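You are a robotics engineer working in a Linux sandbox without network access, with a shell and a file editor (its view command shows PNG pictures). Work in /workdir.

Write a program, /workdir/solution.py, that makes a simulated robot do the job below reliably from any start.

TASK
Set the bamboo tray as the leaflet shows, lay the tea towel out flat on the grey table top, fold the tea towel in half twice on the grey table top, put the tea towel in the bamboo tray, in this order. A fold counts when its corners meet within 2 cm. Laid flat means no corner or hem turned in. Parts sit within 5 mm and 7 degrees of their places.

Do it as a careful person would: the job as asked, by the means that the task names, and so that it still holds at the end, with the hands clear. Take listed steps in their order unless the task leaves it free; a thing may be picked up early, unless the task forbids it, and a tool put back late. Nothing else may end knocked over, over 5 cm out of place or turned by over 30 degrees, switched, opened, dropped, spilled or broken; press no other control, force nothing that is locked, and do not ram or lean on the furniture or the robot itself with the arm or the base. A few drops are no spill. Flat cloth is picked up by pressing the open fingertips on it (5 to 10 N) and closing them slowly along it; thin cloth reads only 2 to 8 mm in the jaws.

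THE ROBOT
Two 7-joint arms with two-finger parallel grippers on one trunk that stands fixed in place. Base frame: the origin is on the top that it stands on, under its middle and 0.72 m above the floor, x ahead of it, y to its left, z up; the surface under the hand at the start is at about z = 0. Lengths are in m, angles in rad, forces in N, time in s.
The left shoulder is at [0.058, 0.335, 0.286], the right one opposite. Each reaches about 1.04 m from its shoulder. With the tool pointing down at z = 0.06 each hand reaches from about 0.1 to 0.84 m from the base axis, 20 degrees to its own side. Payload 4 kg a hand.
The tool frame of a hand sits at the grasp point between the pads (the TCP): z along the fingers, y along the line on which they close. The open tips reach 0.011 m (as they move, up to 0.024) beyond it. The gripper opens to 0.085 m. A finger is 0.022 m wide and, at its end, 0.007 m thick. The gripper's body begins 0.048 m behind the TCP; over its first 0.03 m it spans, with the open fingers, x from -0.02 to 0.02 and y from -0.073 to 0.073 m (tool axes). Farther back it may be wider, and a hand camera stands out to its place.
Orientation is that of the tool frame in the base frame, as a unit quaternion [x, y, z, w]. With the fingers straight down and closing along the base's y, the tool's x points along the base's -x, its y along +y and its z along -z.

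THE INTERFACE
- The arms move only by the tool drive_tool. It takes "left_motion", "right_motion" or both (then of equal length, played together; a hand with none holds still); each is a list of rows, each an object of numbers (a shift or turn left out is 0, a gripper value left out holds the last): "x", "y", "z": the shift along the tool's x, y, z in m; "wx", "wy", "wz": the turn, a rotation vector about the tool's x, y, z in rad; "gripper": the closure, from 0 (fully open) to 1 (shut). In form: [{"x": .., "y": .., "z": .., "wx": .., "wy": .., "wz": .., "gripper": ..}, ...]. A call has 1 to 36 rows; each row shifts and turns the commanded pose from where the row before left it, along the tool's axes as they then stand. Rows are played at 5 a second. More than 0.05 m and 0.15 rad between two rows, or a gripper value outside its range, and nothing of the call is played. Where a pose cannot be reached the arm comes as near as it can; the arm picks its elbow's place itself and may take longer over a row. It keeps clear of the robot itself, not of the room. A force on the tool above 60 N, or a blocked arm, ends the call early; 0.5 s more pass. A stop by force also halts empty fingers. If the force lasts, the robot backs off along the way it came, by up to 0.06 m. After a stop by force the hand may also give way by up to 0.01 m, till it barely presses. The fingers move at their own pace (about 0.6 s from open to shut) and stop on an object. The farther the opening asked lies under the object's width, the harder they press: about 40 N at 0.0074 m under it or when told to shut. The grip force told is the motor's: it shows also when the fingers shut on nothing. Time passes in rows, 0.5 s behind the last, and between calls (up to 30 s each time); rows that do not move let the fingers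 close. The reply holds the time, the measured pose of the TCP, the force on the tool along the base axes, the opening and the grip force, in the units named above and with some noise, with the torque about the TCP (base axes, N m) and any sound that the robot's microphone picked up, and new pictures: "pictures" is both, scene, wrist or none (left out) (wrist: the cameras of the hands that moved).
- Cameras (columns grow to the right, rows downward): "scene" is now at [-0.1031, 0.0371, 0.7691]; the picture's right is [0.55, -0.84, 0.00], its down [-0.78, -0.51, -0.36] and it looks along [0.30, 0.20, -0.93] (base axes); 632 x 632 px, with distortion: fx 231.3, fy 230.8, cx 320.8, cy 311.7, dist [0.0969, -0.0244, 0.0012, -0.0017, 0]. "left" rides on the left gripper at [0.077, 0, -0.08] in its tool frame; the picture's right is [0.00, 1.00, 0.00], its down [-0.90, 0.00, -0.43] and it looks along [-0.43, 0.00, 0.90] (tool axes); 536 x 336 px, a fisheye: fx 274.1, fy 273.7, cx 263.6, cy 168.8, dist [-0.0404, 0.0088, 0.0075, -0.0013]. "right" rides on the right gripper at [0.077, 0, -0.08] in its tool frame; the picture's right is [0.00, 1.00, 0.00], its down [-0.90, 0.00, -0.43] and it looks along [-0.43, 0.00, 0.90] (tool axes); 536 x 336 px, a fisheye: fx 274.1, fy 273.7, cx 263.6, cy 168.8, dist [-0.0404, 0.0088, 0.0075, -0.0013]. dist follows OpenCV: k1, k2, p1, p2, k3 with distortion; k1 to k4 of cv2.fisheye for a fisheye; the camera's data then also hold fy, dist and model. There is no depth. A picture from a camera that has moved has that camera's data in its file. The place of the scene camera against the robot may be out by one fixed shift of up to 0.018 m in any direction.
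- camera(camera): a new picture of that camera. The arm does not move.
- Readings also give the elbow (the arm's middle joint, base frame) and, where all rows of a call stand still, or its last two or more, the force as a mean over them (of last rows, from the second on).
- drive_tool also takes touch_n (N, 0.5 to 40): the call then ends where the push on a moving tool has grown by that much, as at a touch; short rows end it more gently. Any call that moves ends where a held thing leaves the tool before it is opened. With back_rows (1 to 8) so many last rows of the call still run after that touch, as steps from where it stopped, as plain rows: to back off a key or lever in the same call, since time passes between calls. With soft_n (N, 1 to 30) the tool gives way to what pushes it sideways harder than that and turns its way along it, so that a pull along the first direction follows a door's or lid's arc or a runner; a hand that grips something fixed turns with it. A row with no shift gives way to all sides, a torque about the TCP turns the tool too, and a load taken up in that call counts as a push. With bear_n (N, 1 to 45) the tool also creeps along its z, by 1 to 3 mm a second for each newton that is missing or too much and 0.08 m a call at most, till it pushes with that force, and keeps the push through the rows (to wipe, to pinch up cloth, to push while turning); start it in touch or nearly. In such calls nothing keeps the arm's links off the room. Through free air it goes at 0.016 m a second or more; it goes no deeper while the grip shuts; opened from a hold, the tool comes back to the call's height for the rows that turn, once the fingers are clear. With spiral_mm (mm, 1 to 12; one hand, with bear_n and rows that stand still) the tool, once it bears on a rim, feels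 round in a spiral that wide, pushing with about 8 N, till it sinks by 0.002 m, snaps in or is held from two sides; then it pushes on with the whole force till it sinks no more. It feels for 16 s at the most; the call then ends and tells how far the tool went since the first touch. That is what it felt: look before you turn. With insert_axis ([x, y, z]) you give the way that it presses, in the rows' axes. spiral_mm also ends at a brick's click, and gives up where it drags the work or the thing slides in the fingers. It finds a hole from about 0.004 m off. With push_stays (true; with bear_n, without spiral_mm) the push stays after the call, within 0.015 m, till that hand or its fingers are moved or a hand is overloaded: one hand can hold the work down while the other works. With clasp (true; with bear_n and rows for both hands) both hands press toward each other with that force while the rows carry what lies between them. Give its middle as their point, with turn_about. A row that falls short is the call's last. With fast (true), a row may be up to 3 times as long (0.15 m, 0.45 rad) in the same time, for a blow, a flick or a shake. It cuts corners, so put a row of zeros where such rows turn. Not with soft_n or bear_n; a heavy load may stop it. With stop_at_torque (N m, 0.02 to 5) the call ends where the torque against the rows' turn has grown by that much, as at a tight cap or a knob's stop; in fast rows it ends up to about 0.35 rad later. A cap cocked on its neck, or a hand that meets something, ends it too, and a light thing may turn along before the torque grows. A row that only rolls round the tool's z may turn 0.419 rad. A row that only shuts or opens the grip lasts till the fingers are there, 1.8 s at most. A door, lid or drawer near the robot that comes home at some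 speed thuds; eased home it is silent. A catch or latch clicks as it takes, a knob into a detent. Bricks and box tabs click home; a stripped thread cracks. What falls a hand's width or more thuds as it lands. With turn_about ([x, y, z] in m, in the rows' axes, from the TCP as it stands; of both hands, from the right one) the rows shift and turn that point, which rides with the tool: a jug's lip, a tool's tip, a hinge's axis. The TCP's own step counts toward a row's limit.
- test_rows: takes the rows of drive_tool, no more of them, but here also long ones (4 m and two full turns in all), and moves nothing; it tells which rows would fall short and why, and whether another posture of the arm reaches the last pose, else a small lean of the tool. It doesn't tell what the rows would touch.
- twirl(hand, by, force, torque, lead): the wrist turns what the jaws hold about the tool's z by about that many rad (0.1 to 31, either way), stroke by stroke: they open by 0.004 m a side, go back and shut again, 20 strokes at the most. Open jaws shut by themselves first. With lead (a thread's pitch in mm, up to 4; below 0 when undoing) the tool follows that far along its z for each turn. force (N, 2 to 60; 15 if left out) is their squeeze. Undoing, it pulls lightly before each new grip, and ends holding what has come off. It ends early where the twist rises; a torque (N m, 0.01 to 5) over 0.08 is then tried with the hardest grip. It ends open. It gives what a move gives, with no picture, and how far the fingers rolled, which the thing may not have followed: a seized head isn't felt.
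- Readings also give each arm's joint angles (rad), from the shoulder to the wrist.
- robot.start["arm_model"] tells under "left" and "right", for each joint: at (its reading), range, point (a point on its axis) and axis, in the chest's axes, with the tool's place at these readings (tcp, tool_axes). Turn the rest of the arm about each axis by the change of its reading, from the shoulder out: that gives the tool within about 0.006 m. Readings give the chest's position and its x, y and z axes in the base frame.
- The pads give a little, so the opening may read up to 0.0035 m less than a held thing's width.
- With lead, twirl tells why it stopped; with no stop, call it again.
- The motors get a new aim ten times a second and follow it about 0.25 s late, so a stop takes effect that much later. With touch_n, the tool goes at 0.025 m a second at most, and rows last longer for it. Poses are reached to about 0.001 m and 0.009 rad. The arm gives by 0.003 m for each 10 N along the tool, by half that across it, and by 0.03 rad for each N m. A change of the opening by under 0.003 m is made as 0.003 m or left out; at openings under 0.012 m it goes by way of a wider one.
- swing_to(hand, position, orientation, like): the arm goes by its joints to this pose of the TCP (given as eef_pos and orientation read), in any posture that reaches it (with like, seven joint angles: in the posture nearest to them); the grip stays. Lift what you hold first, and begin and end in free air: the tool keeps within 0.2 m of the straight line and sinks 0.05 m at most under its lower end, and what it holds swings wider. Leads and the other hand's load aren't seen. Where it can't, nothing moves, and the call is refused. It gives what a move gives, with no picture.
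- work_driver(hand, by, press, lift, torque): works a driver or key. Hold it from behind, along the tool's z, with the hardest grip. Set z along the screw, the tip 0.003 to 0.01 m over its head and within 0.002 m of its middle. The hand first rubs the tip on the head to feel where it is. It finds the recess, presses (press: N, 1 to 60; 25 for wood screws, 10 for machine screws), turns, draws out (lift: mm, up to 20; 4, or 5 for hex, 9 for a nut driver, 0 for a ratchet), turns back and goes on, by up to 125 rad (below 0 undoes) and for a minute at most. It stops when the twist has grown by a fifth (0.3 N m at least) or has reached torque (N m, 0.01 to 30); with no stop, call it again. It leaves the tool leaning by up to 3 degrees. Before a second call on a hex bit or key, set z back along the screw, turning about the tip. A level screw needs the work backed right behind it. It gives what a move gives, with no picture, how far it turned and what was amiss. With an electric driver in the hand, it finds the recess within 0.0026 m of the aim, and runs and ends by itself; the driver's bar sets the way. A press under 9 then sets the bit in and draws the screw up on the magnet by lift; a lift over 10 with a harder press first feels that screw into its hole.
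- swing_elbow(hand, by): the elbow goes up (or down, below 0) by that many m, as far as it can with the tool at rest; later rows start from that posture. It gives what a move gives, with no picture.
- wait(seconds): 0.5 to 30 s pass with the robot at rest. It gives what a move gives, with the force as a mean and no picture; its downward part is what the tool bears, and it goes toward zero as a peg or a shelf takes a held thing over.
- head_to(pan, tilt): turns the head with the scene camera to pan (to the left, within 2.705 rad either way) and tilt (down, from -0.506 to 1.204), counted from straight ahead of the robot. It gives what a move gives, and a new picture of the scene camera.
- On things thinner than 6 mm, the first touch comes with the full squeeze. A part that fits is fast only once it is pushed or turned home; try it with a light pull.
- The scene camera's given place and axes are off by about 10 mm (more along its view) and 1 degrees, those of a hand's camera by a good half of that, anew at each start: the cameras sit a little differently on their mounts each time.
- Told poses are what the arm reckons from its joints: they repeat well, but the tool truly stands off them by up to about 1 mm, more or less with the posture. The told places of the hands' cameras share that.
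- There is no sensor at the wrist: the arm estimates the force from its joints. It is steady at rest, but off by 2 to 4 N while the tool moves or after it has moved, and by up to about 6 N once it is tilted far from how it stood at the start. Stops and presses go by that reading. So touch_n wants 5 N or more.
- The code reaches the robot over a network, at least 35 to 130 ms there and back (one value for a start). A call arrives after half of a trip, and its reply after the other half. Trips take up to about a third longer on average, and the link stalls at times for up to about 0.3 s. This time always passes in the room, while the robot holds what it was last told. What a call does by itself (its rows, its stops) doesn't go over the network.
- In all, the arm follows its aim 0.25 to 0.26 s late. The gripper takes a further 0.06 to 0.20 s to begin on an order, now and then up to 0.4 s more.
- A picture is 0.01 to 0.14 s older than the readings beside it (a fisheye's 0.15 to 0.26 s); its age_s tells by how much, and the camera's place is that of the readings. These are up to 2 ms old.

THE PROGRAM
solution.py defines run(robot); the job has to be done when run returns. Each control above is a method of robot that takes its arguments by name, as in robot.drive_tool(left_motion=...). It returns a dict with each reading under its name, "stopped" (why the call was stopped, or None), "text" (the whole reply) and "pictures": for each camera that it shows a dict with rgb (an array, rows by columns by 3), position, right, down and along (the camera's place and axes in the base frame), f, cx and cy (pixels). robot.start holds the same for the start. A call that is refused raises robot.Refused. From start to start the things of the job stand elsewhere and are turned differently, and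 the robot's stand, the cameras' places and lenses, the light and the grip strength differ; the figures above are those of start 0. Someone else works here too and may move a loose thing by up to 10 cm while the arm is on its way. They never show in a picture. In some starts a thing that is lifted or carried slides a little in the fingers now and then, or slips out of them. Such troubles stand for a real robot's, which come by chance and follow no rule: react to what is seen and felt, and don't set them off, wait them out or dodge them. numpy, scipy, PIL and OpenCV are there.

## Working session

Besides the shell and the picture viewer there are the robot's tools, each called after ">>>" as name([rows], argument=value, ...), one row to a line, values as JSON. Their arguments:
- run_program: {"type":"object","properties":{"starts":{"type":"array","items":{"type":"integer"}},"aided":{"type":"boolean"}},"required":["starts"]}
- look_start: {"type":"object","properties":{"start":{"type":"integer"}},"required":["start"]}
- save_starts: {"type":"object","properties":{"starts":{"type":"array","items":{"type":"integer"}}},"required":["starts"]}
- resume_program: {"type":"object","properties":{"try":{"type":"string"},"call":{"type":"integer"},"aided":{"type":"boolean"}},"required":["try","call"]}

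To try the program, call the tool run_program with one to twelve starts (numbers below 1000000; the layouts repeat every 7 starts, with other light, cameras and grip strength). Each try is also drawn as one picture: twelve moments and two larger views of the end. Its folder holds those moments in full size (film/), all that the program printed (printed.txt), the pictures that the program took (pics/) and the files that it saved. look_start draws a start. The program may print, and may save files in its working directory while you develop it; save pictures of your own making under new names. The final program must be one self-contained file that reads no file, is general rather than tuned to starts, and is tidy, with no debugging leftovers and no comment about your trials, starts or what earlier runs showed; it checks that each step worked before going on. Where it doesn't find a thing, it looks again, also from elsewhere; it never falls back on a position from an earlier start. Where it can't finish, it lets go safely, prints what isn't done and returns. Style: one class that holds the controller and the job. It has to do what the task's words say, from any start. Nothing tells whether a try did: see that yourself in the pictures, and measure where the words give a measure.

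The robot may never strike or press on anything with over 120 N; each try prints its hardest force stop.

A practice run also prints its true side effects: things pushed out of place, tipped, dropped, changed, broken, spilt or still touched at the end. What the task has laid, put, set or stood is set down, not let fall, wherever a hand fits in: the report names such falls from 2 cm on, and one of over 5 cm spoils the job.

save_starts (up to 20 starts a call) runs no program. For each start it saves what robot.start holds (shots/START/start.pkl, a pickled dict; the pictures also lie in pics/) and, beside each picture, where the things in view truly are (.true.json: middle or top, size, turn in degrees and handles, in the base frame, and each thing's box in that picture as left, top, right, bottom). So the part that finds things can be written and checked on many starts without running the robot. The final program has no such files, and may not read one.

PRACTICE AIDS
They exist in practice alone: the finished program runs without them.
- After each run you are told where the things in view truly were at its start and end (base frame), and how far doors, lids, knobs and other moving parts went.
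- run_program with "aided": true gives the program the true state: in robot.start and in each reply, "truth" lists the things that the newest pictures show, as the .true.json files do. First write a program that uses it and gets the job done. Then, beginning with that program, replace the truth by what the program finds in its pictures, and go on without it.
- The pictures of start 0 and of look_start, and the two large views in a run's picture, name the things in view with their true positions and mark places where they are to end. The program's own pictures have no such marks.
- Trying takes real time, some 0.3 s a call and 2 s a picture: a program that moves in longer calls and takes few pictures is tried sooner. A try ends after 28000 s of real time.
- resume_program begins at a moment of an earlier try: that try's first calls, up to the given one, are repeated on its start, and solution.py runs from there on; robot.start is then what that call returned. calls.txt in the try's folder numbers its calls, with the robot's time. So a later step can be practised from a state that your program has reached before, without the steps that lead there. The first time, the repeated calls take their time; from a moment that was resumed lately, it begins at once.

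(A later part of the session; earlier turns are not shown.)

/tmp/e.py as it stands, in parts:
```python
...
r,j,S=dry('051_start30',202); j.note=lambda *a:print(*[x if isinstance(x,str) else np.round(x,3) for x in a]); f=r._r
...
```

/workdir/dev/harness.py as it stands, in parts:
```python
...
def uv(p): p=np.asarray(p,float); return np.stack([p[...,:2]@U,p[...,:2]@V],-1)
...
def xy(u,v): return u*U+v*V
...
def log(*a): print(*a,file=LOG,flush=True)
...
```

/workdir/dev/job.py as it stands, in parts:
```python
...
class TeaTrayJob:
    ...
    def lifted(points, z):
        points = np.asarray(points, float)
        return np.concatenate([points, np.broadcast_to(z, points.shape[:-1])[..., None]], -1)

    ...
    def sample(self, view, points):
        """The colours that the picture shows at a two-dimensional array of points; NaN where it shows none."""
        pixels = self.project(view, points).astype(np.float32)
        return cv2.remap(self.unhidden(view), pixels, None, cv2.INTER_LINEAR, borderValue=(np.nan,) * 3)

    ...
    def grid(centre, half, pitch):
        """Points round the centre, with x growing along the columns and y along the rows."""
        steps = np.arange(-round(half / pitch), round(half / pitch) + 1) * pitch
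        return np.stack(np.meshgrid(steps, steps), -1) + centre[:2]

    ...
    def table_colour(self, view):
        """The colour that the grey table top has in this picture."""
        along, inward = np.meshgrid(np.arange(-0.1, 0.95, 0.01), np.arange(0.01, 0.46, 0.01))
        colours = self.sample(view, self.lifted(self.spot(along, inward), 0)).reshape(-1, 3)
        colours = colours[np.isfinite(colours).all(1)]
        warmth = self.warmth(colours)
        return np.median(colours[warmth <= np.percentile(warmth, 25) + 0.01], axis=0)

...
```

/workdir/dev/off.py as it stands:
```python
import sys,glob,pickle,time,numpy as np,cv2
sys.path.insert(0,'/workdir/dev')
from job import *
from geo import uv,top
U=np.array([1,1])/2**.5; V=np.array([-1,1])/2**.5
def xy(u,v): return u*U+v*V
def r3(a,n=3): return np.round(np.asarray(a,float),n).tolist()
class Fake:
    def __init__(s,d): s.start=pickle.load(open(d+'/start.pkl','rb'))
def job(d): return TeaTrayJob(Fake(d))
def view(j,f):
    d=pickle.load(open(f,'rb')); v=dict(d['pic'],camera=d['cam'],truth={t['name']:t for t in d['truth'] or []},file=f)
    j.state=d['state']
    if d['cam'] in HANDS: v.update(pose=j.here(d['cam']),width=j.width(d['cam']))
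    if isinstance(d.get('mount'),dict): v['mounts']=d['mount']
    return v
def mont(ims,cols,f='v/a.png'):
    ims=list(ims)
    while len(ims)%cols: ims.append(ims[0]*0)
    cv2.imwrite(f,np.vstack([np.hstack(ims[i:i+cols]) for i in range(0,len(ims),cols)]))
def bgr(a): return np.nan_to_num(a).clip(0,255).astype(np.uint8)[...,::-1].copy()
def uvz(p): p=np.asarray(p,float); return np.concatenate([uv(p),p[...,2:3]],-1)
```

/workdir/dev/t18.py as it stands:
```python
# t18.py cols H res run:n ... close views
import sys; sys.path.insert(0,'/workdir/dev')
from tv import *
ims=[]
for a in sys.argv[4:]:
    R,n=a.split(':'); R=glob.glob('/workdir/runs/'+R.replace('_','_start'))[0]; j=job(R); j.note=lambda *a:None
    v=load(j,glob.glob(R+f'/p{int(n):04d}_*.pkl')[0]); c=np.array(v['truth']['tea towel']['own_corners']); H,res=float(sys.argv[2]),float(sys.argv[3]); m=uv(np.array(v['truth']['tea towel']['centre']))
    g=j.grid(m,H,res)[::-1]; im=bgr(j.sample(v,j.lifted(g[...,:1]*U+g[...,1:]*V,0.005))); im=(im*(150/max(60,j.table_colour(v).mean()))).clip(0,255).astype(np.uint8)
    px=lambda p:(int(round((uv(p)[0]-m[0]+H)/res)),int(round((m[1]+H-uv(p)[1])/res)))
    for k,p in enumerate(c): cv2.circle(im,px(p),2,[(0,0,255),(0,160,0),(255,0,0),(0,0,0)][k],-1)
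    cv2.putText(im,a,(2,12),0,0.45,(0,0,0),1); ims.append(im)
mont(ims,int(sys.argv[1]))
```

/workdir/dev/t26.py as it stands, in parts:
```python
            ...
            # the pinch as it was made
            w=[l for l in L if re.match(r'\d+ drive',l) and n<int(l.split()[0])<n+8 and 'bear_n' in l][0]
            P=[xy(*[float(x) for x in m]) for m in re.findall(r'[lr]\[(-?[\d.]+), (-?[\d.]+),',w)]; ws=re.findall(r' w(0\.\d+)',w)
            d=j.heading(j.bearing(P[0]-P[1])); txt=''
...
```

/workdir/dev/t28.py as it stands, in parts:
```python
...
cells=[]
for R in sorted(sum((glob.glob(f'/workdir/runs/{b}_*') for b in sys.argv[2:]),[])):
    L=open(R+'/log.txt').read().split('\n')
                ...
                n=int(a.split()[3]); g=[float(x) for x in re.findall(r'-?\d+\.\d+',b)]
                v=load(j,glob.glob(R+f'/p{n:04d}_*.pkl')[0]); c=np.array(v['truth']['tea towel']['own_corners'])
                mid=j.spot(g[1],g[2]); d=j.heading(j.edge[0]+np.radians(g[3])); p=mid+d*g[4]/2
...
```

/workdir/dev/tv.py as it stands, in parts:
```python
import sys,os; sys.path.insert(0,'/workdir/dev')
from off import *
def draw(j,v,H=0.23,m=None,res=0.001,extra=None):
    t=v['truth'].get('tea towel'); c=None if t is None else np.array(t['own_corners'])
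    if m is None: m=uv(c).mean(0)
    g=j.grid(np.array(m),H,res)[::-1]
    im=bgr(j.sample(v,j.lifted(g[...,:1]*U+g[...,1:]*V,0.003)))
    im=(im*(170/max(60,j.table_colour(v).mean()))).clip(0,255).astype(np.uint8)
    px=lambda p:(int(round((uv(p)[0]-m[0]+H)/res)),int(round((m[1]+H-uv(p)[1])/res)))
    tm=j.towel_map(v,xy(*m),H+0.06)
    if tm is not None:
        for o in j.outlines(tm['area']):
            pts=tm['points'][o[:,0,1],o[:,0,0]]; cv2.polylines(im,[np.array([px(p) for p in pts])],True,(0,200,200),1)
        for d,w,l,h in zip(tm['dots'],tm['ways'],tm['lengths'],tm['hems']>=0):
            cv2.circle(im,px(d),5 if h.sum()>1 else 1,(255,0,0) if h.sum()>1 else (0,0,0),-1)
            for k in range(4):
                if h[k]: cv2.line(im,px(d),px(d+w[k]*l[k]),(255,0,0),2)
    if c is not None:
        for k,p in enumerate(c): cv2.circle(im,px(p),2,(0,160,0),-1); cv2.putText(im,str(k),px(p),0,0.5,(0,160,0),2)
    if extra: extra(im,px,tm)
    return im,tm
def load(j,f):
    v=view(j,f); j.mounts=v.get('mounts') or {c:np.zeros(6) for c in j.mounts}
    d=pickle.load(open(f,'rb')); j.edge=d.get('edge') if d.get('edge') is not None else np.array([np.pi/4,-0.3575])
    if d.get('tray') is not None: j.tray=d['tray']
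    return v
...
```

```bash
cd /workdir; f(){ grep -E "^($2) " runs/$1/log.txt | cut -c1-330 | sed -E 's/ q\[[^]]*\]//g'; }; for s in 138 145 144; do echo $s; f 070_start$s '26[4-9]|27[0-9]'; done; echo 126; f 066_start126 '26[6-9]|27[0-9]'; grep -h "NOTE ready" runs/070_start1{35,40,41,42}/log.txt | cut -c1-120 | head -30
```

```text
138
264 camera right towel [[0.123, -0.263, 0.002], [0.121, 0.012, 0.012], [0.477, 0.031, 0.009], [0.475, -0.24, 0.003]] 0.99 0.012
265 drive_tool t494/909  l[0.6798, -0.0199, 0.329] w0.0553 F[0.2, 0.8, -1.1] r[0.3557, -0.1615, 0.3843] w0.0553 F[-0.7, 1.5, 0.8] 
266 drive_tool t501/917  l[0.4462, -0.0946, 0.0378] w0.0553 F[-0.2, -0.5, 0.0] r[0.151, -0.116, 0.0391] w0.0553 F[1.0, -1.0, 0.6] 
267 drive_tool t503/919 {'touch_n': 5} l[0.4467, -0.0957, 0.0235] w0.0553 F[0.2, 0.4, 1.3] r[0.1517, -0.1153, 0.0244] w0.0553 F[0.5, 0.0, 1.4] 
268 drive_tool t512/957 {'bear_n': 8} l[0.4475, -0.0964, 0.0256] w0.0025 F[0.6, 0.8, 8.6] r[0.1532, -0.1153, 0.0262] w0.0025 F[0.3, 0.5, 8.6] 
269 drive_tool t512/961  l[0.4463, -0.0964, 0.0314] w0.0025 F[-0.2, -1.3, 0.1] r[0.1522, -0.115, 0.0319] w0.0025 F[0.0, 0.2, 0.8] 
270 drive_tool t515/971  l[0.446, -0.0961, 0.1896] w0.0025 F[0.0, 1.1, -2.3] r[0.1509, -0.1153, 0.191] w0.0025 F[-0.2, 0.0, -0.4] 
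271 drive_tool t517/981  l[0.3647, -0.0763, 0.1902] w0.0021 F[1.9, 0.4, -1.2] r[0.1553, -0.2845, 0.1888] w0.0025 F[0.2, 0.8, 0.5] 
272 drive_tool t522/1009  l[0.3974, -0.0236, 0.0348] w0.0021 F[-0.8, -0.1, -0.2] r[0.3968, -0.3178, 0.034] w0.0025 F[-1.2, 0.5, 0.7] 
273 drive_tool t524/1015  l[0.3973, -0.0232, 0.0349] w0.03 F[-1.2, 0.4, -0.2] r[0.3966, -0.3184, 0.0339] w0.0304 F[0.5, -1.1, -0.4] 
274 drive_tool t526/1021  l[0.4116, -0.0231, 0.0345] w0.03 F[0.9, 1.4, 1.2] r[0.4108, -0.3174, 0.0342] w0.0304 F[0.7, -0.8, 0.0] 
275 drive_tool t528/1028 {'bear_n': 8} l[0.4115, -0.0238, 0.028] w0.03 F[1.0, 1.1, 1.5] r[0.4112, -0.3177, 0.0265] w0.0304 F[-0.1, -0.7, 7.5] 
276 drive_tool t529/1031  l[0.4111, -0.0232, 0.0847] w0.03 F[0.4, 1.7, -2.3] r[0.4105, -0.3183, 0.0808] w0.0304 F[-0.1, 0.0, 1.2] 
277 drive_tool t533/1035  l[0.6804, -0.0231, 0.3298] w0.0851 F[-0.4, 0.5, -1.4] 
278 drive_tool t534/1036  r[0.4098, -0.3178, 0.1507] w0.0304 F[-0.5, -0.3, 1.3] 
279 drive_tool t537/1040  r[0.3565, -0.1604, 0.3843] w0.0851 F[-0.9, -0.6, 1.6] 
145
264 camera right towel [[0.111, -0.274, 0.001], [0.101, 0.004, 0.01], [0.458, 0.027, 0.016], [0.464, -0.239, 0.002]] 0.99 0.016
265 drive_tool t468/817  l[0.6819, -0.0191, 0.3293] w0.0551 F[1.1, -2.3, -1.4] r[0.3572, -0.1614, 0.3841] w0.0551 F[0.8, 0.6, -0.6] 
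266 drive_tool t475/824  l[0.4299, -0.0961, 0.0377] w0.0551 F[0.4, -2.2, -0.1] r[0.1343, -0.1227, 0.0382] w0.0551 F[0.4, 1.5, -1.2] 
267 drive_tool t476/826 {'touch_n': 5} l[0.43, -0.0965, 0.0235] w0.0551 F[0.2, -1.0, -0.7] r[0.1354, -0.1248, 0.0244] w0.0551 F[0.3, 1.0, 0.3] 
268 drive_tool t485/862 {'bear_n': 8} l[0.4299, -0.0968, 0.0255] w0.0025 F[-1.7, -1.7, 8.1] r[0.1368, -0.1235, 0.0258] w0.0029 F[0.8, 1.0, 8.0] 
269 drive_tool t485/866  l[0.4295, -0.0966, 0.0305] w0.0025 F[-1.7, -2.6, -1.5] r[0.1354, -0.1238, 0.0302] w0.0029 F[2.1, 1.9, 0.3] 
270 drive_tool t488/879  l[0.4303, -0.0959, 0.1895] w0.0025 F[-1.2, -3.0, -2.2] r[0.135, -0.1249, 0.19] w0.0025 F[0.1, 1.4, -0.8] 
271 drive_tool t490/890  l[0.3653, -0.0751, 0.1903] w0.0025 F[0.9, -0.4, -1.8] r[0.1559, -0.2848, 0.1899] w0.0022 F[0.8, 2.0, -0.7] 
272 drive_tool t495/918  l[0.3992, -0.021, 0.0336] w0.0025 F[0.4, -3.4, -0.5] r[0.3994, -0.317, 0.0377] w0.0025 F[-0.4, -0.5, 7.9] 
273 drive_tool t498/928  l[0.399, -0.0207, 0.034] w0.0302 F[-0.3, -2.4, -0.8] r[0.3997, -0.3166, 0.0389] w0.0299 F[1.4, 0.0, 0.0] 
274 drive_tool t499/934  l[0.4124, -0.0201, 0.0349] w0.0302 F[-1.7, -3.0, 1.7] r[0.412, -0.3177, 0.0297] w0.0299 F[2.0, -0.7, 1.9] 
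275 drive_tool t501/940 {'bear_n': 8} l[0.4125, -0.02, 0.0294] w0.0302 F[-1.1, -2.3, 2.3] r[0.4126, -0.3181, 0.0258] w0.0302 F[-0.1, -0.4, 7.0] 
276 drive_tool t502/944  l[0.4132, -0.0204, 0.0847] w0.0302 F[0.2, -1.9, -2.9] r[0.4125, -0.3159, 0.0795] w0.0299 F[1.5, 0.4, -1.6] 
277 drive_tool t506/947  l[0.6813, -0.0192, 0.3296] w0.0853 F[-1.8, -3.4, -0.5] 
278 drive_tool t507/948  r[0.4123, -0.3164, 0.1502] w0.0299 F[1.1, 1.2, -1.7] 
279 drive_tool t510/952  r[0.3572, -0.1585, 0.3843] w0.0853 F[0.9, -0.9, -2.0] 
144
264 camera right towel [[0.125, -0.268, 0.003], [0.12, 0.011, 0.01], [0.477, 0.032, 0.003], [0.48, -0.243, 0.003]] 1.0 0.011
265 drive_tool t488/849  l[0.6807, -0.0223, 0.3287] w0.0553 F[0.2, -1.1, 0.2] r[0.3562, -0.1622, 0.3842] w0.0553 F[1.5, 1.0, 0.4] 
266 drive_tool t495/856  l[0.4508, -0.101, 0.0374] w0.0553 F[-0.3, -0.2, -0.5] r[0.1517, -0.1199, 0.0394] w0.0553 F[-0.5, -0.4, 0.0] 
267 drive_tool t496/858 {'touch_n': 5} l[0.4506, -0.1013, 0.0235] w0.0553 F[-0.1, -0.7, 0.2] r[0.1537, -0.1206, 0.0241] w0.0553 F[-1.4, -0.3, -0.6] 
268 drive_tool t500/873 {'bear_n': 8} l[0.4511, -0.1019, 0.0253] w0.002 F[-0.4, -1.3, 8.0] r[0.1548, -0.1204, 0.0252] w0.0023 F[0.0, -0.6, 8.7] 
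269 drive_tool t501/876  l[0.4503, -0.1008, 0.031] w0.002 F[-0.7, -2.0, -1.3] r[0.1534, -0.121, 0.0297] w0.0023 F[0.7, 1.6, -1.9] 
270 drive_tool t503/887  l[0.4511, -0.1017, 0.1901] w0.002 F[0.1, -0.8, 0.2] r[0.1539, -0.1205, 0.1904] w0.0023 F[-0.3, 1.1, -2.0] 
271 drive_tool t505/897  l[0.3651, -0.0761, 0.1899] w0.002 F[-0.5, -1.3, -0.2] r[0.1537, -0.2848, 0.1895] w0.0023 F[-0.5, 1.1, -1.2] 
272 drive_tool t511/920  l[0.3975, -0.0224, 0.0338] w0.002 F[0.1, -2.4, 0.3] r[0.3973, -0.3195, 0.0338] w0.0023 F[-0.8, 1.1, 1.5] 
273 drive_tool t513/926  l[0.3974, -0.0231, 0.0339] w0.0304 F[0.1, -1.7, -0.7] r[0.397, -0.3206, 0.034] w0.0304 F[-0.4, 0.3, -0.3] 
274 drive_tool t514/930  l[0.4113, -0.0218, 0.0347] w0.0304 F[-0.4, -1.1, 0.0] r[0.412, -0.3193, 0.035] w0.0304 F[0.8, 0.6, 0.6] 
275 drive_tool t516/935 {'bear_n': 8} l[0.4103, -0.0224, 0.0249] w0.0308 F[-0.3, -1.2, 13.0] r[0.412, -0.3191, 0.0249] w0.0308 F[-0.4, -1.6, 7.5] 
276 drive_tool t518/939  l[0.4109, -0.0226, 0.0828] w0.0304 F[-0.1, -2.4, 1.3] r[0.4103, -0.3204, 0.0803] w0.0304 F[0.2, 2.0, -1.1] 
277 drive_tool t522/942  l[0.6811, -0.0235, 0.33] w0.0852 F[0.5, -0.9, -1.5] 
278 drive_tool t523/943  r[0.4105, -0.3205, 0.1501] w0.0304 F[-0.2, 0.5, -1.1] 
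279 drive_tool t526/946  r[0.3563, -0.1626, 0.3855] w0.0848 F[-0.8, 0.4, -0.8] 
126
266 camera right towel [[0.114, -0.279, 0.001], [0.118, -0.001, 0.009], [0.479, 0.006, 0.011], [0.469, -0.271, 0.001]] 0.99 0.011
267 drive_tool t512/1037  l[0.4427, -0.1252, 0.0379] w0.0547 F[-0.8, 1.8, 0.7] r[0.1476, -0.1326, 0.0374] w0.0551 F[1.2, -0.6, 0.1] 
268 drive_tool t513/1040 {'touch_n': 5} l[0.4434, -0.1254, 0.0236] w0.0547 F[-0.7, 1.3, 1.5] r[0.1466, -0.1334, 0.024] w0.0551 F[1.1, -1.0, -0.9] 
269 drive_tool t522/1074 {'bear_n': 8} l[0.4443, -0.1265, 0.0251] w0.0019 F[0.4, 0.7, 6.8] r[0.1488, -0.1339, 0.0255] w0.003 F[1.2, -2.5, 8.3] 
270 drive_tool t523/1077  l[0.4443, -0.1251, 0.0299] w0.0019 F[0.2, 0.1, -1.5] r[0.1479, -0.1334, 0.0299] w0.0027 F[0.2, 0.3, -0.4] 
271 drive_tool t525/1085  l[0.4424, -0.1255, 0.1905] w0.0019 F[-1.3, -0.6, -1.1] r[0.1469, -0.134, 0.1901] w0.0027 F[0.6, 0.2, -1.4] 
272 drive_tool t528/1094  l[0.3654, -0.0771, 0.1894] w0.0019 F[1.0, 0.4, -0.2] r[0.1556, -0.2863, 0.1907] w0.0027 F[0.2, -0.5, -0.3] 
273 drive_tool t533/1120  l[0.3975, -0.0227, 0.0342] w0.0019 F[-0.4, -1.4, 0.2] r[0.3991, -0.3206, 0.0333] w0.0027 F[0.0, 0.6, -1.1] 
274 drive_tool t535/1126  l[0.3975, -0.0224, 0.0343] w0.0296 F[-0.3, -1.2, -0.4] r[0.3989, -0.321, 0.0338] w0.03 F[0.6, -0.8, -1.9] 
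275 drive_tool t536/1130  l[0.412, -0.0226, 0.0346] w0.0296 F[-0.5, 0.1, 0.5] r[0.4133, -0.3198, 0.0342] w0.03 F[-0.1, -0.1, -1.1] 
276 drive_tool t538/1135 {'bear_n': 8} l[0.4123, -0.0228, 0.0251] w0.0296 F[-0.2, 0.9, 6.4] r[0.4137, -0.32, 0.0256] w0.0304 F[0.0, -0.9, 9.0] 
277 drive_tool t539/1138  l[0.4109, -0.0227, 0.0839] w0.0296 F[-0.6, -0.9, -2.0] r[0.4117, -0.3212, 0.0788] w0.03 F[0.2, 0.6, 0.1] 
278 drive_tool t543/1143  l[0.6805, -0.0211, 0.3294] w0.0851 F[-0.9, 0.4, -2.2] 
279 drive_tool t544/1145  r[0.4121, -0.3202, 0.151] w0.03 F[1.5, -1.4, -0.8] 
NOTE ready [[0.1453, 0.4955], [0.1448, 0.5033]] [[0.0327, 0.0401], [0.3105, 0.3133]]
NOTE ready [[0.1453, 0.4955], [0.1448, 0.5033]] [[0.0327, 0.0401], [0.3105, 0.3133]]
NOTE ready [[0.1172, 0.4711], [0.1288, 0.4877]] [[0.0349, 0.0271], [0.3124, 0.3058]]
NOTE ready [[0.1172, 0.4711], [0.1288, 0.4877]] [[0.0349, 0.0271], [0.3124, 0.3058]]
NOTE ready [[0.1406, 0.4871], [0.1723, 0.5154]] [[0.0288, -0.0053], [0.3079, 0.2674]]
NOTE ready [[0.129, 0.484], [0.1359, 0.494]] [[0.0366, 0.0355], [0.3165, 0.3102]]
NOTE ready [[0.129, 0.484], [0.1359, 0.494]] [[0.0366, 0.0355], [0.3165, 0.3102]]
NOTE ready [[0.1287, 0.4862], [0.1389, 0.4993]] [[0.0401, 0.0357], [0.3207, 0.3129]]
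NOTE ready [[0.1357, 0.4879], [0.1522, 0.5097]] [[0.0316, 0.0194], [0.3112, 0.2924]]
NOTE ready [[0.1357, 0.4879], [0.1522, 0.5097]] [[0.0316, 0.0194], [0.3112, 0.2924]]
NOTE ready [[0.146, 0.4969], [0.1547, 0.5063]] [[0.0308, 0.0271], [0.3103, 0.3022]]
NOTE ready [[0.146, 0.4969], [0.1547, 0.5063]] [[0.0308, 0.0271], [0.3103, 0.3022]]
NOTE ready [[0.1408, 0.4897], [0.1118, 0.4617]] [[0.0774, 0.1372], [0.3573, 0.4102]]
NOTE ready [[0.1408, 0.4897], [0.1118, 0.4617]] [[0.0774, 0.1372], [0.3573, 0.4102]]
NOTE ready [[0.1212, 0.4729], [0.1267, 0.4871]] [[0.0581, 0.0608], [0.3398, 0.34]]
NOTE ready [[0.1212, 0.4729], [0.1267, 0.4871]] [[0.0581, 0.0608], [0.3398, 0.34]]
NOTE ready [[0.1145, 0.4684], [0.1198, 0.481]] [[0.0742, 0.0786], [0.3558, 0.3575]]
NOTE ready [[0.1575, 0.4957], [0.1238, 0.4714]] [[0.0769, 0.1739], [0.3539, 0.4126]]
NOTE ready [[0.1575, 0.4957], [0.1238, 0.4714]] [[0.0769, 0.1739], [0.3539, 0.4126]]
NOTE ready [[0.1166, 0.4723], [0.1268, 0.4806]] [[0.0554, 0.0606], [0.3378, 0.3377]]
NOTE ready [[0.1166, 0.4723], [0.1268, 0.4806]] [[0.0554, 0.0606], [0.3378, 0.3377]]
NOTE ready [[0.1194, 0.4733], [0.1303, 0.4895]] [[0.0664, 0.0681], [0.3461, 0.3448]]
NOTE ready [[0.1465, 0.4952], [0.1178, 0.4672]] [[0.0746, 0.1427], [0.354, 0.4038]]
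NOTE ready [[0.1465, 0.4952], [0.1178, 0.4672]] [[0.0746, 0.1427], [0.354, 0.4038]]
NOTE ready [[0.1224, 0.4753], [0.1256, 0.487]] [[0.0541, 0.0607], [0.3365, 0.3398]]
NOTE ready [[0.1224, 0.4753], [0.1256, 0.487]] [[0.0541, 0.0607], [0.3365, 0.3398]]
NOTE ready [[0.1168, 0.4712], [0.1247, 0.4827]] [[0.062, 0.066], [0.344, 0.3433]]
```

```bash
cd /workdir; python3 dev/t18.py 4 0.22 0.0011 070_138:264 070_138:281 070_145:264 070_145:281 070_137:362 070_137:379 070_135:287 070_135:304
```

```text
(no output)
```

View /workdir/v/a.png

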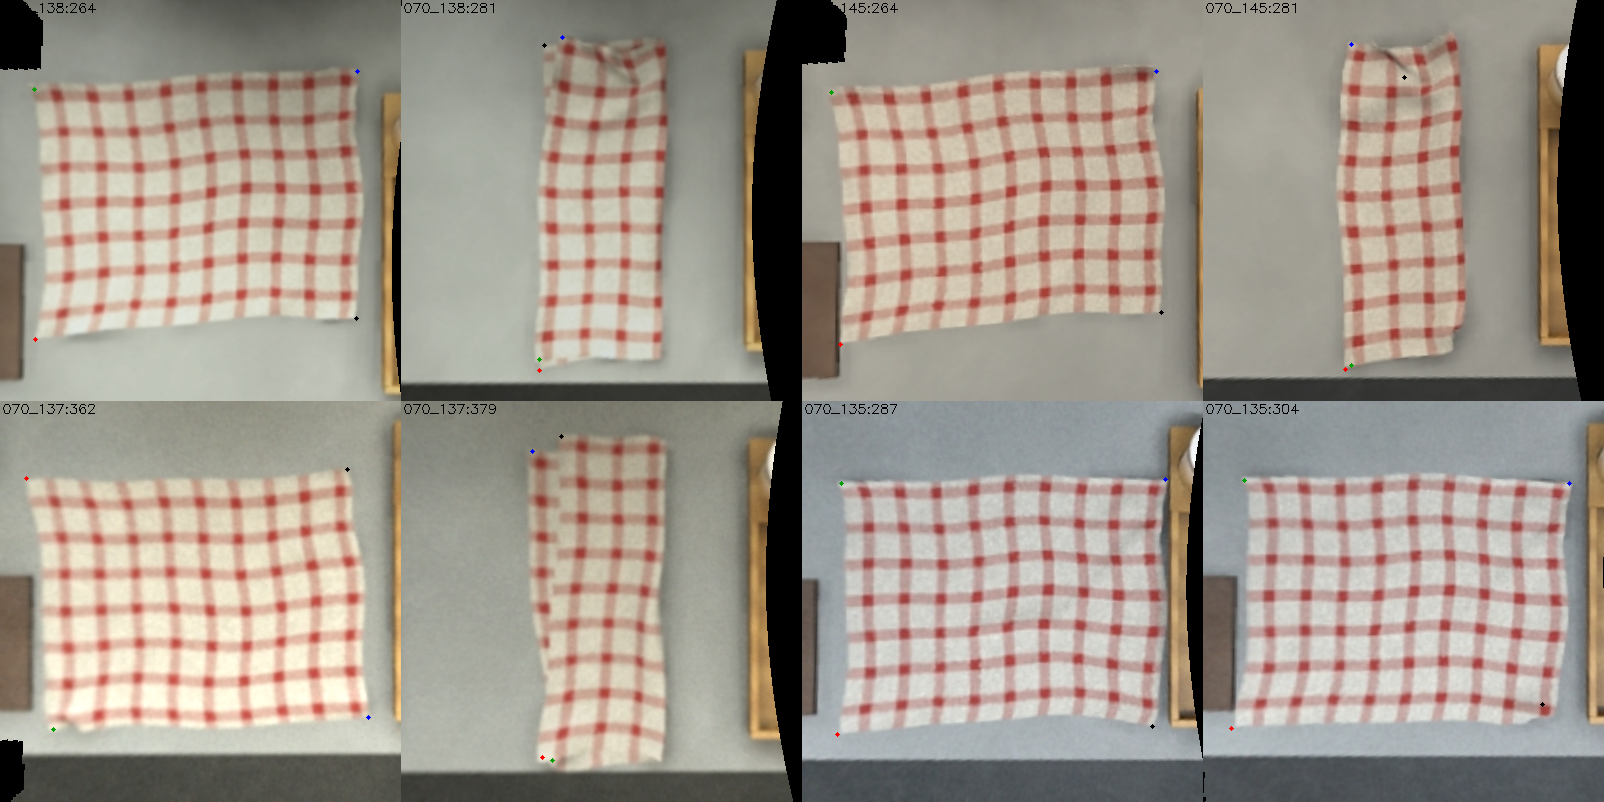

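```bash
cd /workdir; for s in 134 137 135; do grep -E "NOTE X (shut|open)" runs/070_start$s/log.txt | awk '{printf "%s ",$4}'; echo; done; cat > dev/t29.py <<'E'
# t29.py cols run from to: every state seen, with the grips that followed
import sys,re; sys.path.insert(0,'/workdir/dev')
from tv import *
ims=[]
for a in sys.argv[2:]:
    R,lo,hi=a.split(':'); R=glob.glob('/workdir/runs/'+R.replace('_','_start'))[0]; j=job(R); j.note=lambda *a:None
    L=open(R+'/log.txt').read().split('\n')
    for i,l in enumerate(L):
        m=re.match(r'NOTE X (shut|open|iron|FOLD\d|STOWED) (\d+)',l) or re.match(r'NOTE REP (FOLD\d|STOWED) (\d+)',l)
        if not m or not int(lo)<=int(m[2])<=int(hi): continue
        n=int(m[2]); v=load(j,glob.glob(R+f'/p{n:04d}_*.pkl')[0]); c=np.array(v['truth']['tea towel']['own_corners']); H,res=0.24,0.0015; mm=np.array([0.31,-0.17])
        g=j.grid(mm,H,res)[::-1]; im=bgr(j.sample(v,j.lifted(g[...,:1]*U+g[...,1:]*V,0.005))); im=(im*(150/max(60,j.table_colour(v).mean()))).clip(0,255).astype(np.uint8)
        px=lambda p:(int(round((uv(p)[0]-mm[0]+H)/res)),int(round((mm[1]+H-uv(p)[1])/res)))
        for k,p in enumerate(c): cv2.circle(im,px(p),3,[(0,0,255),(0,160,0),(255,0,0),(0,0,0)][k],-1)
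        w=[x for x in L[i:i+22] if re.match(r'\d+ drive',x) and 'bear_n' in x][:1]
        if w:
            for q in re.findall(r'[lr]\[(-?[\d.]+), (-?[\d.]+),',w[0]): cv2.circle(im,px(xy(*map(float,q))),6,(255,255,0),2)
        cv2.putText(im,a.split(':')[0]+' %d'%n,(2,12),0,0.45,(0,0,255),1); ims.append(im)
mont(ims,int(sys.argv[1]))
E
python3 dev/t29.py 6 070_134:230:380 070_137:230:345
```

```text
217 234 252 270 289 307 324 342 360 377 406 
219 236 254 272 289 306 324 342 405 417 435 
235 252 270 287 304 337 371 388 406 424 
```

View /workdir/v/a.png

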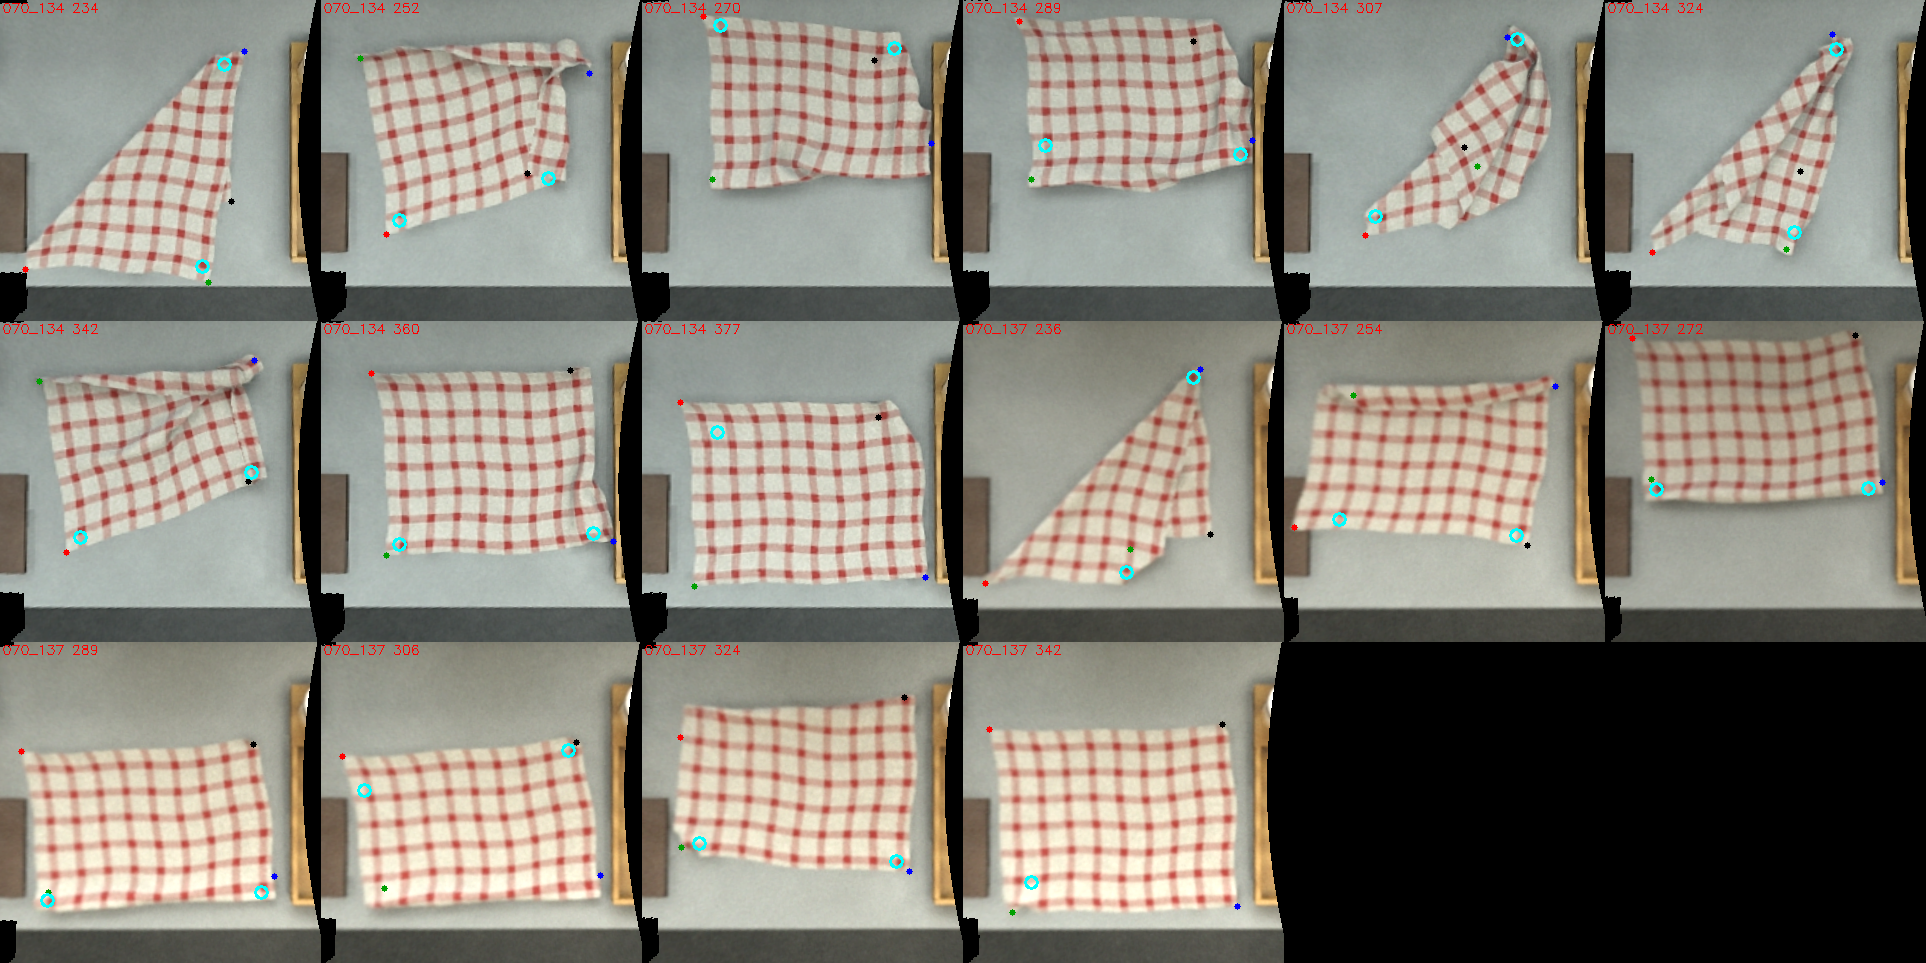

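```bash
cd /workdir; cut -c1-200 runs/070_start136/log.txt | sed -E 's/ q\[[^]]*\]//g'; ls runs/070_start136/*.pkl; tail -22 runs/070_start141/log.txt | cut -c1-160; cat src/20_camera.py src/25_table.py
```

```text
1 wait t1/1 {'seconds': 0.5} 
2 camera scene
3 drive_tool t6/8  l[0.8208, 0.0086, 0.3406] w0.0851 F[0.0, -0.7, 0.3] 
4 swing_to t15/16  r[0.5397, -0.1634, 0.2721] w0.0851 F[-1.9, 0.4, -0.8] 
5 wait t16/18 {'seconds': 0.5} 
6 camera right
7 wait t18/20 {'seconds': 0.5} 
8 camera scene
9 swing_to t19/23  r[0.5395, -0.1647, 0.2725] w0.0851 F[-1.6, -0.4, -0.7] 
10 wait t20/24 {'seconds': 0.5} 
11 camera right
12 wait t21/27 {'seconds': 0.5} 
13 camera scene
14 swing_to t22/30  r[0.5395, -0.1645, 0.2726] w0.0851 F[-1.6, -0.4, -0.7] 
15 wait t23/31 {'seconds': 0.5} 
16 camera right
17 wait t24/34 {'seconds': 0.5} 
18 camera scene
19 drive_tool t30/42  l[0.6803, -0.0108, 0.3299] w0.0851 F[0.3, 0.3, 1.0] r[-0.0822, -0.6061, 0.3012] w0.0851 F[0.6, -0.5, -0.8] q[-0.1, 0.1, 0.5, 1.8, -0.1, 1.
NOTE X done 30.2
runs/070_start136/p0002_scene.pkl
runs/070_start136/p0006_right.pkl
runs/070_start136/p0008_scene.pkl
runs/070_start136/p0011_right.pkl
runs/070_start136/p0013_scene.pkl
runs/070_start136/p0016_right.pkl
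runs/070_start136/p0018_scene.pkl
runs/070_start136/start.pkl
388 drive_tool t759/1512  r[0.2876, -0.2337, 0.2506] w0.0851 F[2.1, 1.3, -2.1] q[0.3, 0.7, -1.2, 1.4, -2.5, -1.4, 1.1] 
389 wait t760/1513 {'seconds': 0.5} 
390 camera right towel [[0.539, -0.255, 0.014], [0.536, -0.253, 0.009], [0.532, -0.249, 0.009], [0.535, -0.243, 0.007]] 0.27 0.032
NOTE board [0.3581, 0.0408, 0.7188] [0.3612, 0.0409, 0.7023]
391 drive_tool t764/1519  r[-0.0803, -0.619, 0.3026] w0.0851 F[0.9, 0.1, -2.4] q[-1.4, 0.9, -1.9, 1.7, -2.3, -1.7, 2.4] 
392 swing_to t778/1535  r[-0.08, -0.621, 0.2999] w0.0851 F[2.3, 1.2, -2.3] q[-0.5, 0.2, -0.1, 1.7, 0.0, 1.3, 0.2] 
393 drive_tool t778/1536  l[0.6809, -0.0214, 0.3292] w0.0851 F[-0.7, 0.2, 2.1] q[-0.7, 0.4, -0.7, 1.3, 0.3, 1.5, -0.7] 
394 drive_tool t781/1539  l[0.6358, -0.1416, 0.2195] w0.0851 F[-1.7, 0.3, 0.9] q[-0.5, 0.7, -0.9, 1.5, 0.5, 1.3, 0.0] 
395 wait t782/1540 {'seconds': 0.5} 
396 camera left towel [[0.539, -0.255, 0.014], [0.536, -0.253, 0.009], [0.532, -0.249, 0.009], [0.535, -0.243, 0.007]] 0.27 0.032
397 drive_tool t784/1544  l[0.6643, -0.1451, 0.3195] w0.0851 F[0.8, -1.2, 2.9] q[-0.4, 0.6, -0.7, 1.1, 0.3, 1.5, -0.7] 
398 wait t785/1546 {'seconds': 0.5} 
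399 camera left towel [[0.539, -0.255, 0.014], [0.536, -0.253, 0.009], [0.532, -0.249, 0.009], [0.535, -0.243, 0.007]] 0.27 0.032
400 drive_tool t787/1549  l[0.6475, -0.0337, 0.2504] w0.0851 F[1.1, -0.1, 2.0] q[-0.9, 0.5, -1.0, 1.6, 0.5, 1.3, 0.2] 
401 wait t788/1550 {'seconds': 0.5} 
402 camera left towel [[0.539, -0.255, 0.014], [0.536, -0.253, 0.009], [0.532, -0.249, 0.009], [0.535, -0.243, 0.007]] 0.27 0.032
403 drive_tool t792/1555  l[0.648, -0.0337, 0.2502] w0.0851 F[0.7, 0.5, 1.6] q[-0.6, 0.4, -0.6, 1.6, 0.2, 1.2, -1.1] 
404 wait t793/1556 {'seconds': 0.5} 
405 camera left towel [[0.539, -0.255, 0.014], [0.536, -0.253, 0.009], [0.532, -0.249, 0.009], [0.535, -0.243, 0.007]] 0.27 0.032
NOTE near lid [0.0071, -0.0043] 0.6006
406 drive_tool t794/1559  l[0.68, -0.0206, 0.3302] w0.0851 F[0.5, 0.8, 0.8] q[-0.7, 0.4, -0.7, 1.3, 0.3, 1.5, -0.7] r[-0.08, -0.6217, 0.2999] w0.0851 F[2.4, 1.2
NOTE X done 794.1

    # ------------------------------------------------------------------ cameras

    def look(self, camera):
        """A picture taken once the arms have settled."""
        self.state = self.robot.wait(seconds=0.5)
        view = dict(self.robot.camera(camera=camera)["pictures"][camera], camera=camera)
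        if camera in HANDS:
            view.update(pose=self.here(camera), width=self.width(camera))
        return view

    def viewpoint(self, hand, target, distance, yaw):
        """A pose within reach from which the hand's camera has the target in the middle of its free view."""
        away = self.heading(self.bearing(target[:2] - self.foot(hand)))
        if np.linalg.norm(target[:2] - self.foot(hand)) < 0.35:
            away = -away
        for tip in np.arange(0, 1.1, 0.06):
            pose = self.pose(target, 0, yaw, tip * away)
            pose[:3] = target - self.tool_axes(pose) @ [0.05 - 0.25 * distance, 0, distance]
            if self.posture(hand, pose) is not None:
                break
        return pose

    def look_at(self, hand, target, distance, yaw):
        self.move(hand, self.viewpoint(hand, target, distance, yaw))
        return self.look(hand)

    def camera_frame(self, view, mount=None):
        mount = self.mounts[view["camera"]] if mount is None else mount
        axes = np.column_stack([view["right"], view["down"], view["along"]])
        return view["position"] + axes @ mount[:3], axes @ cv2.Rodrigues(mount[3:])[0]

    def project(self, view, points):
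        position, axes = self.camera_frame(view)
        x, y, z = np.moveaxis((points - position) @ axes, -1, 0)
        k = view["dist"]
        if view["model"] == "fisheye":
            radius = np.hypot(x, y) + 1e-9
            angle = np.arctan2(radius, z)
            scale = angle * np.polyval([k[3], k[2], k[1], k[0], 1], angle ** 2) / radius
            a, b, outside = x * scale, y * scale, angle > 1.08
        else:
            x, y = x / np.maximum(z, 0.01), y / np.maximum(z, 0.01)
            square = x * x + y * y
            scale = np.polyval([k[4], k[1], k[0], 1], square)
            a = x * scale + 2 * k[2] * x * y + k[3] * (square + 2 * x * x)
            b = y * scale + 2 * k[3] * x * y + k[2] * (square + 2 * y * y)
            outside = square > 3.5
        pixels = np.stack([view["f"] * a + view["cx"], view["fy"] * b + view["cy"]], -1)
        return np.where(outside[..., None], -99.0, pixels)

    def unhidden(self, view):
        """The picture as floats, blank (NaN) where the camera's own fingers stand in it."""
        picture = view["rgb"].astype(np.float32)
        if view["camera"] in HANDS:
            gap, tip = view["width"] / 2, self.tip_reach(view["width"])
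            links = [(0.0125, gap - 0.001, gap + 0.009, tip + 0.001), (0.0125, gap - 0.001, gap + 0.016, tip - 0.038),
                     (0.021, 0.7 * gap - 0.008, 0.6 * gap + 0.042, -0.042), (0.021, 0, 0.07, -0.056)]
            hidden = np.zeros(picture.shape[:2], np.uint8)
            for side in (-1, 1):
                for pair in zip(links, links[1:]):
                    box = np.array([[x, side * y, z] for half, *ys, z in pair for x in (-half, half) for y in ys])
                    pixels = self.project(view, view["pose"][:3] + box @ self.tool_axes(view["pose"]).T)
                    cv2.fillConvexPoly(hidden, cv2.convexHull(pixels[pixels[:, 0] > -99].astype(np.int32)), 1)
            picture[hidden > 0] = np.nan
        return picture

    def sample(self, view, points):
        """The colours that the picture shows at a two-dimensional array of points; NaN where it shows none."""
        pixels = self.project(view, points).astype(np.float32)
        return cv2.remap(self.unhidden(view), pixels, None, cv2.INTER_LINEAR, borderValue=(np.nan,) * 3)

    @staticmethod
    def grid(centre, half, pitch):
        """Points round the centre, with x growing along the columns and y along the rows."""
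        steps = np.arange(-round(half / pitch), round(half / pitch) + 1) * pitch
        return np.stack(np.meshgrid(steps, steps), -1) + centre[:2]

    @staticmethod
    def brightness(colours):
        return colours.mean(-1) / (np.nansum(colours) / (np.isfinite(colours).sum() + 1) + 1)

    @staticmethod
    def warmth(colours):
        return (colours[..., 0] - colours[..., 2]) / (colours.sum(-1) + 20)

    def edge_points(self, view, shade, points, normals, reach):
        """Where the shade rises most steeply along each normal, and whether that is a clear edge."""
        steps = np.linspace(-reach, reach, 41)
        normals = self.lifted(normals, 0)
        profiles = shade(self.sample(view, points[:, None] + steps[:, None] * normals[:, None]))
        slopes = ndimage.gaussian_filter1d(profiles, max(1, 0.016 / reach), axis=1, order=1, mode="nearest")
        seen = np.isfinite(slopes).all(1)
        slopes = np.nan_to_num(slopes)
        best = slopes[:, 1:-1].argmax(1) + 1
        before, peak, after = (slopes[np.arange(len(points)), best + k] for k in (-1, 0, 1))
        shifts = steps[best] + np.clip((before - after) / (2 * (before - 2 * peak + after) - 1e-9), -1, 1) * reach / 20
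        return points + shifts[:, None] * normals, seen & (peak > 0.001) & (peak > before) & (peak > after)

    @staticmethod
    def outlines(mask):
        return cv2.findContours(mask.astype(np.uint8), cv2.RETR_EXTERNAL, cv2.CHAIN_APPROX_NONE)[0]

    def best_rectangle(self, mask, points, size):
        """Middle and turn (x, y, yaw) of the patch in the mask that is a rectangle of these half sides, or None."""
        best, least = None, 0.022
        for outline in self.outlines(ndimage.binary_opening(mask, iterations=2)):
            corners = points[outline[:, 0, 1], outline[:, 0, 0]].astype(np.float32)
            middle, sides, turn = cv2.minAreaRect(corners)
            for halves, quarter in ((sides, 0), (sides[::-1], 90)):
                error = np.abs(np.divide(halves, 2) - size).max()
                if error < least and cv2.contourArea(corners) > 0.55 * sides[0] * sides[1]:
                    best, least = np.r_[middle, np.radians(turn + quarter)], error
        return best

    # ------------------------------------------------------------------ the table

    def spot(self, along, inward):
        """The point so far along the table's free edge, counted from the robot, and so far in from that edge."""
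        return self.turned(np.stack([along, np.add(inward, self.edge[1])], -1), self.edge[0])

    def on_table(self, points):
        """The inverse of spot."""
        return self.turned(np.asarray(points)[..., :2], -self.edge[0]) - [0, self.edge[1]]

    def over(self, along, inward, z, yaw=0.0, lean=0.0, toward=0.0):
        """A pose given on the table, with its angles in degrees from the free edge's direction."""
        yaw, toward = self.edge[0] + np.radians([yaw, toward])
        return self.pose(self.spot(along, inward), z, yaw, np.radians(lean) * self.heading(toward))

    def spot_edge(self, view):
        """Finds the table's free edge roughly: the longest straight step to the dark floor, on the robot's right."""
        points = self.grid(np.array([0.45, 0.0]), 0.6, 0.005)
        shade = self.brightness(self.sample(view, self.lifted(points, 0)))
        slopes = np.nan_to_num(np.stack([ndimage.gaussian_filter(shade, 1, order=o) for o in ((0, 1), (1, 0))], -1))
        lines = []
        for angle in np.radians(np.arange(0, 90, 0.5)):
            inward = self.heading(angle + np.pi / 2)
            votes, bounds = np.histogram(points @ inward, 50, (-0.7, -0.2), weights=np.tanh(10 * slopes @ inward))
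            lines.append((votes.max(), angle, bounds[votes.argmax()] + 0.005))
        self.edge = np.array(max(lines)[1:])
        return max(lines)[0] > 100

    def fit_edge(self, views):
        """Measures the free edge closely; False if it doesn't show as a straight line."""
        along = np.arange(0.1, 0.7, 0.01)
        normals = np.tile(self.heading(self.edge[0] + np.pi / 2), (len(along), 1))
        for reach in (0.06, 0.008):
            points = self.lifted(self.spot(along, 0 * along), 0)
            edges = [self.edge_points(view, self.brightness, points, normals, reach) for view in views]
            found = np.vstack([places[clear, :2] for places, clear in edges])
            if len(found) < 20:
                return False
            fit = least_squares(lambda edge: found @ self.heading(edge[0] + np.pi / 2) - edge[1], self.edge,
                                loss="cauchy", f_scale=reach / 8)
            self.edge = fit.x
        return np.median(np.abs(fit.fun)) < 0.002

    def table_colour(self, view):
        """The colour that the grey table top has in this picture."""
        along, inward = np.meshgrid(np.arange(-0.1, 0.95, 0.01), np.arange(0.01, 0.46, 0.01))
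        colours = self.sample(view, self.lifted(self.spot(along, inward), 0)).reshape(-1, 3)
        colours = colours[np.isfinite(colours).all(1)]
        warmth = self.warmth(colours)
        return np.median(colours[warmth <= np.percentile(warmth, 25) + 0.01], axis=0)
```

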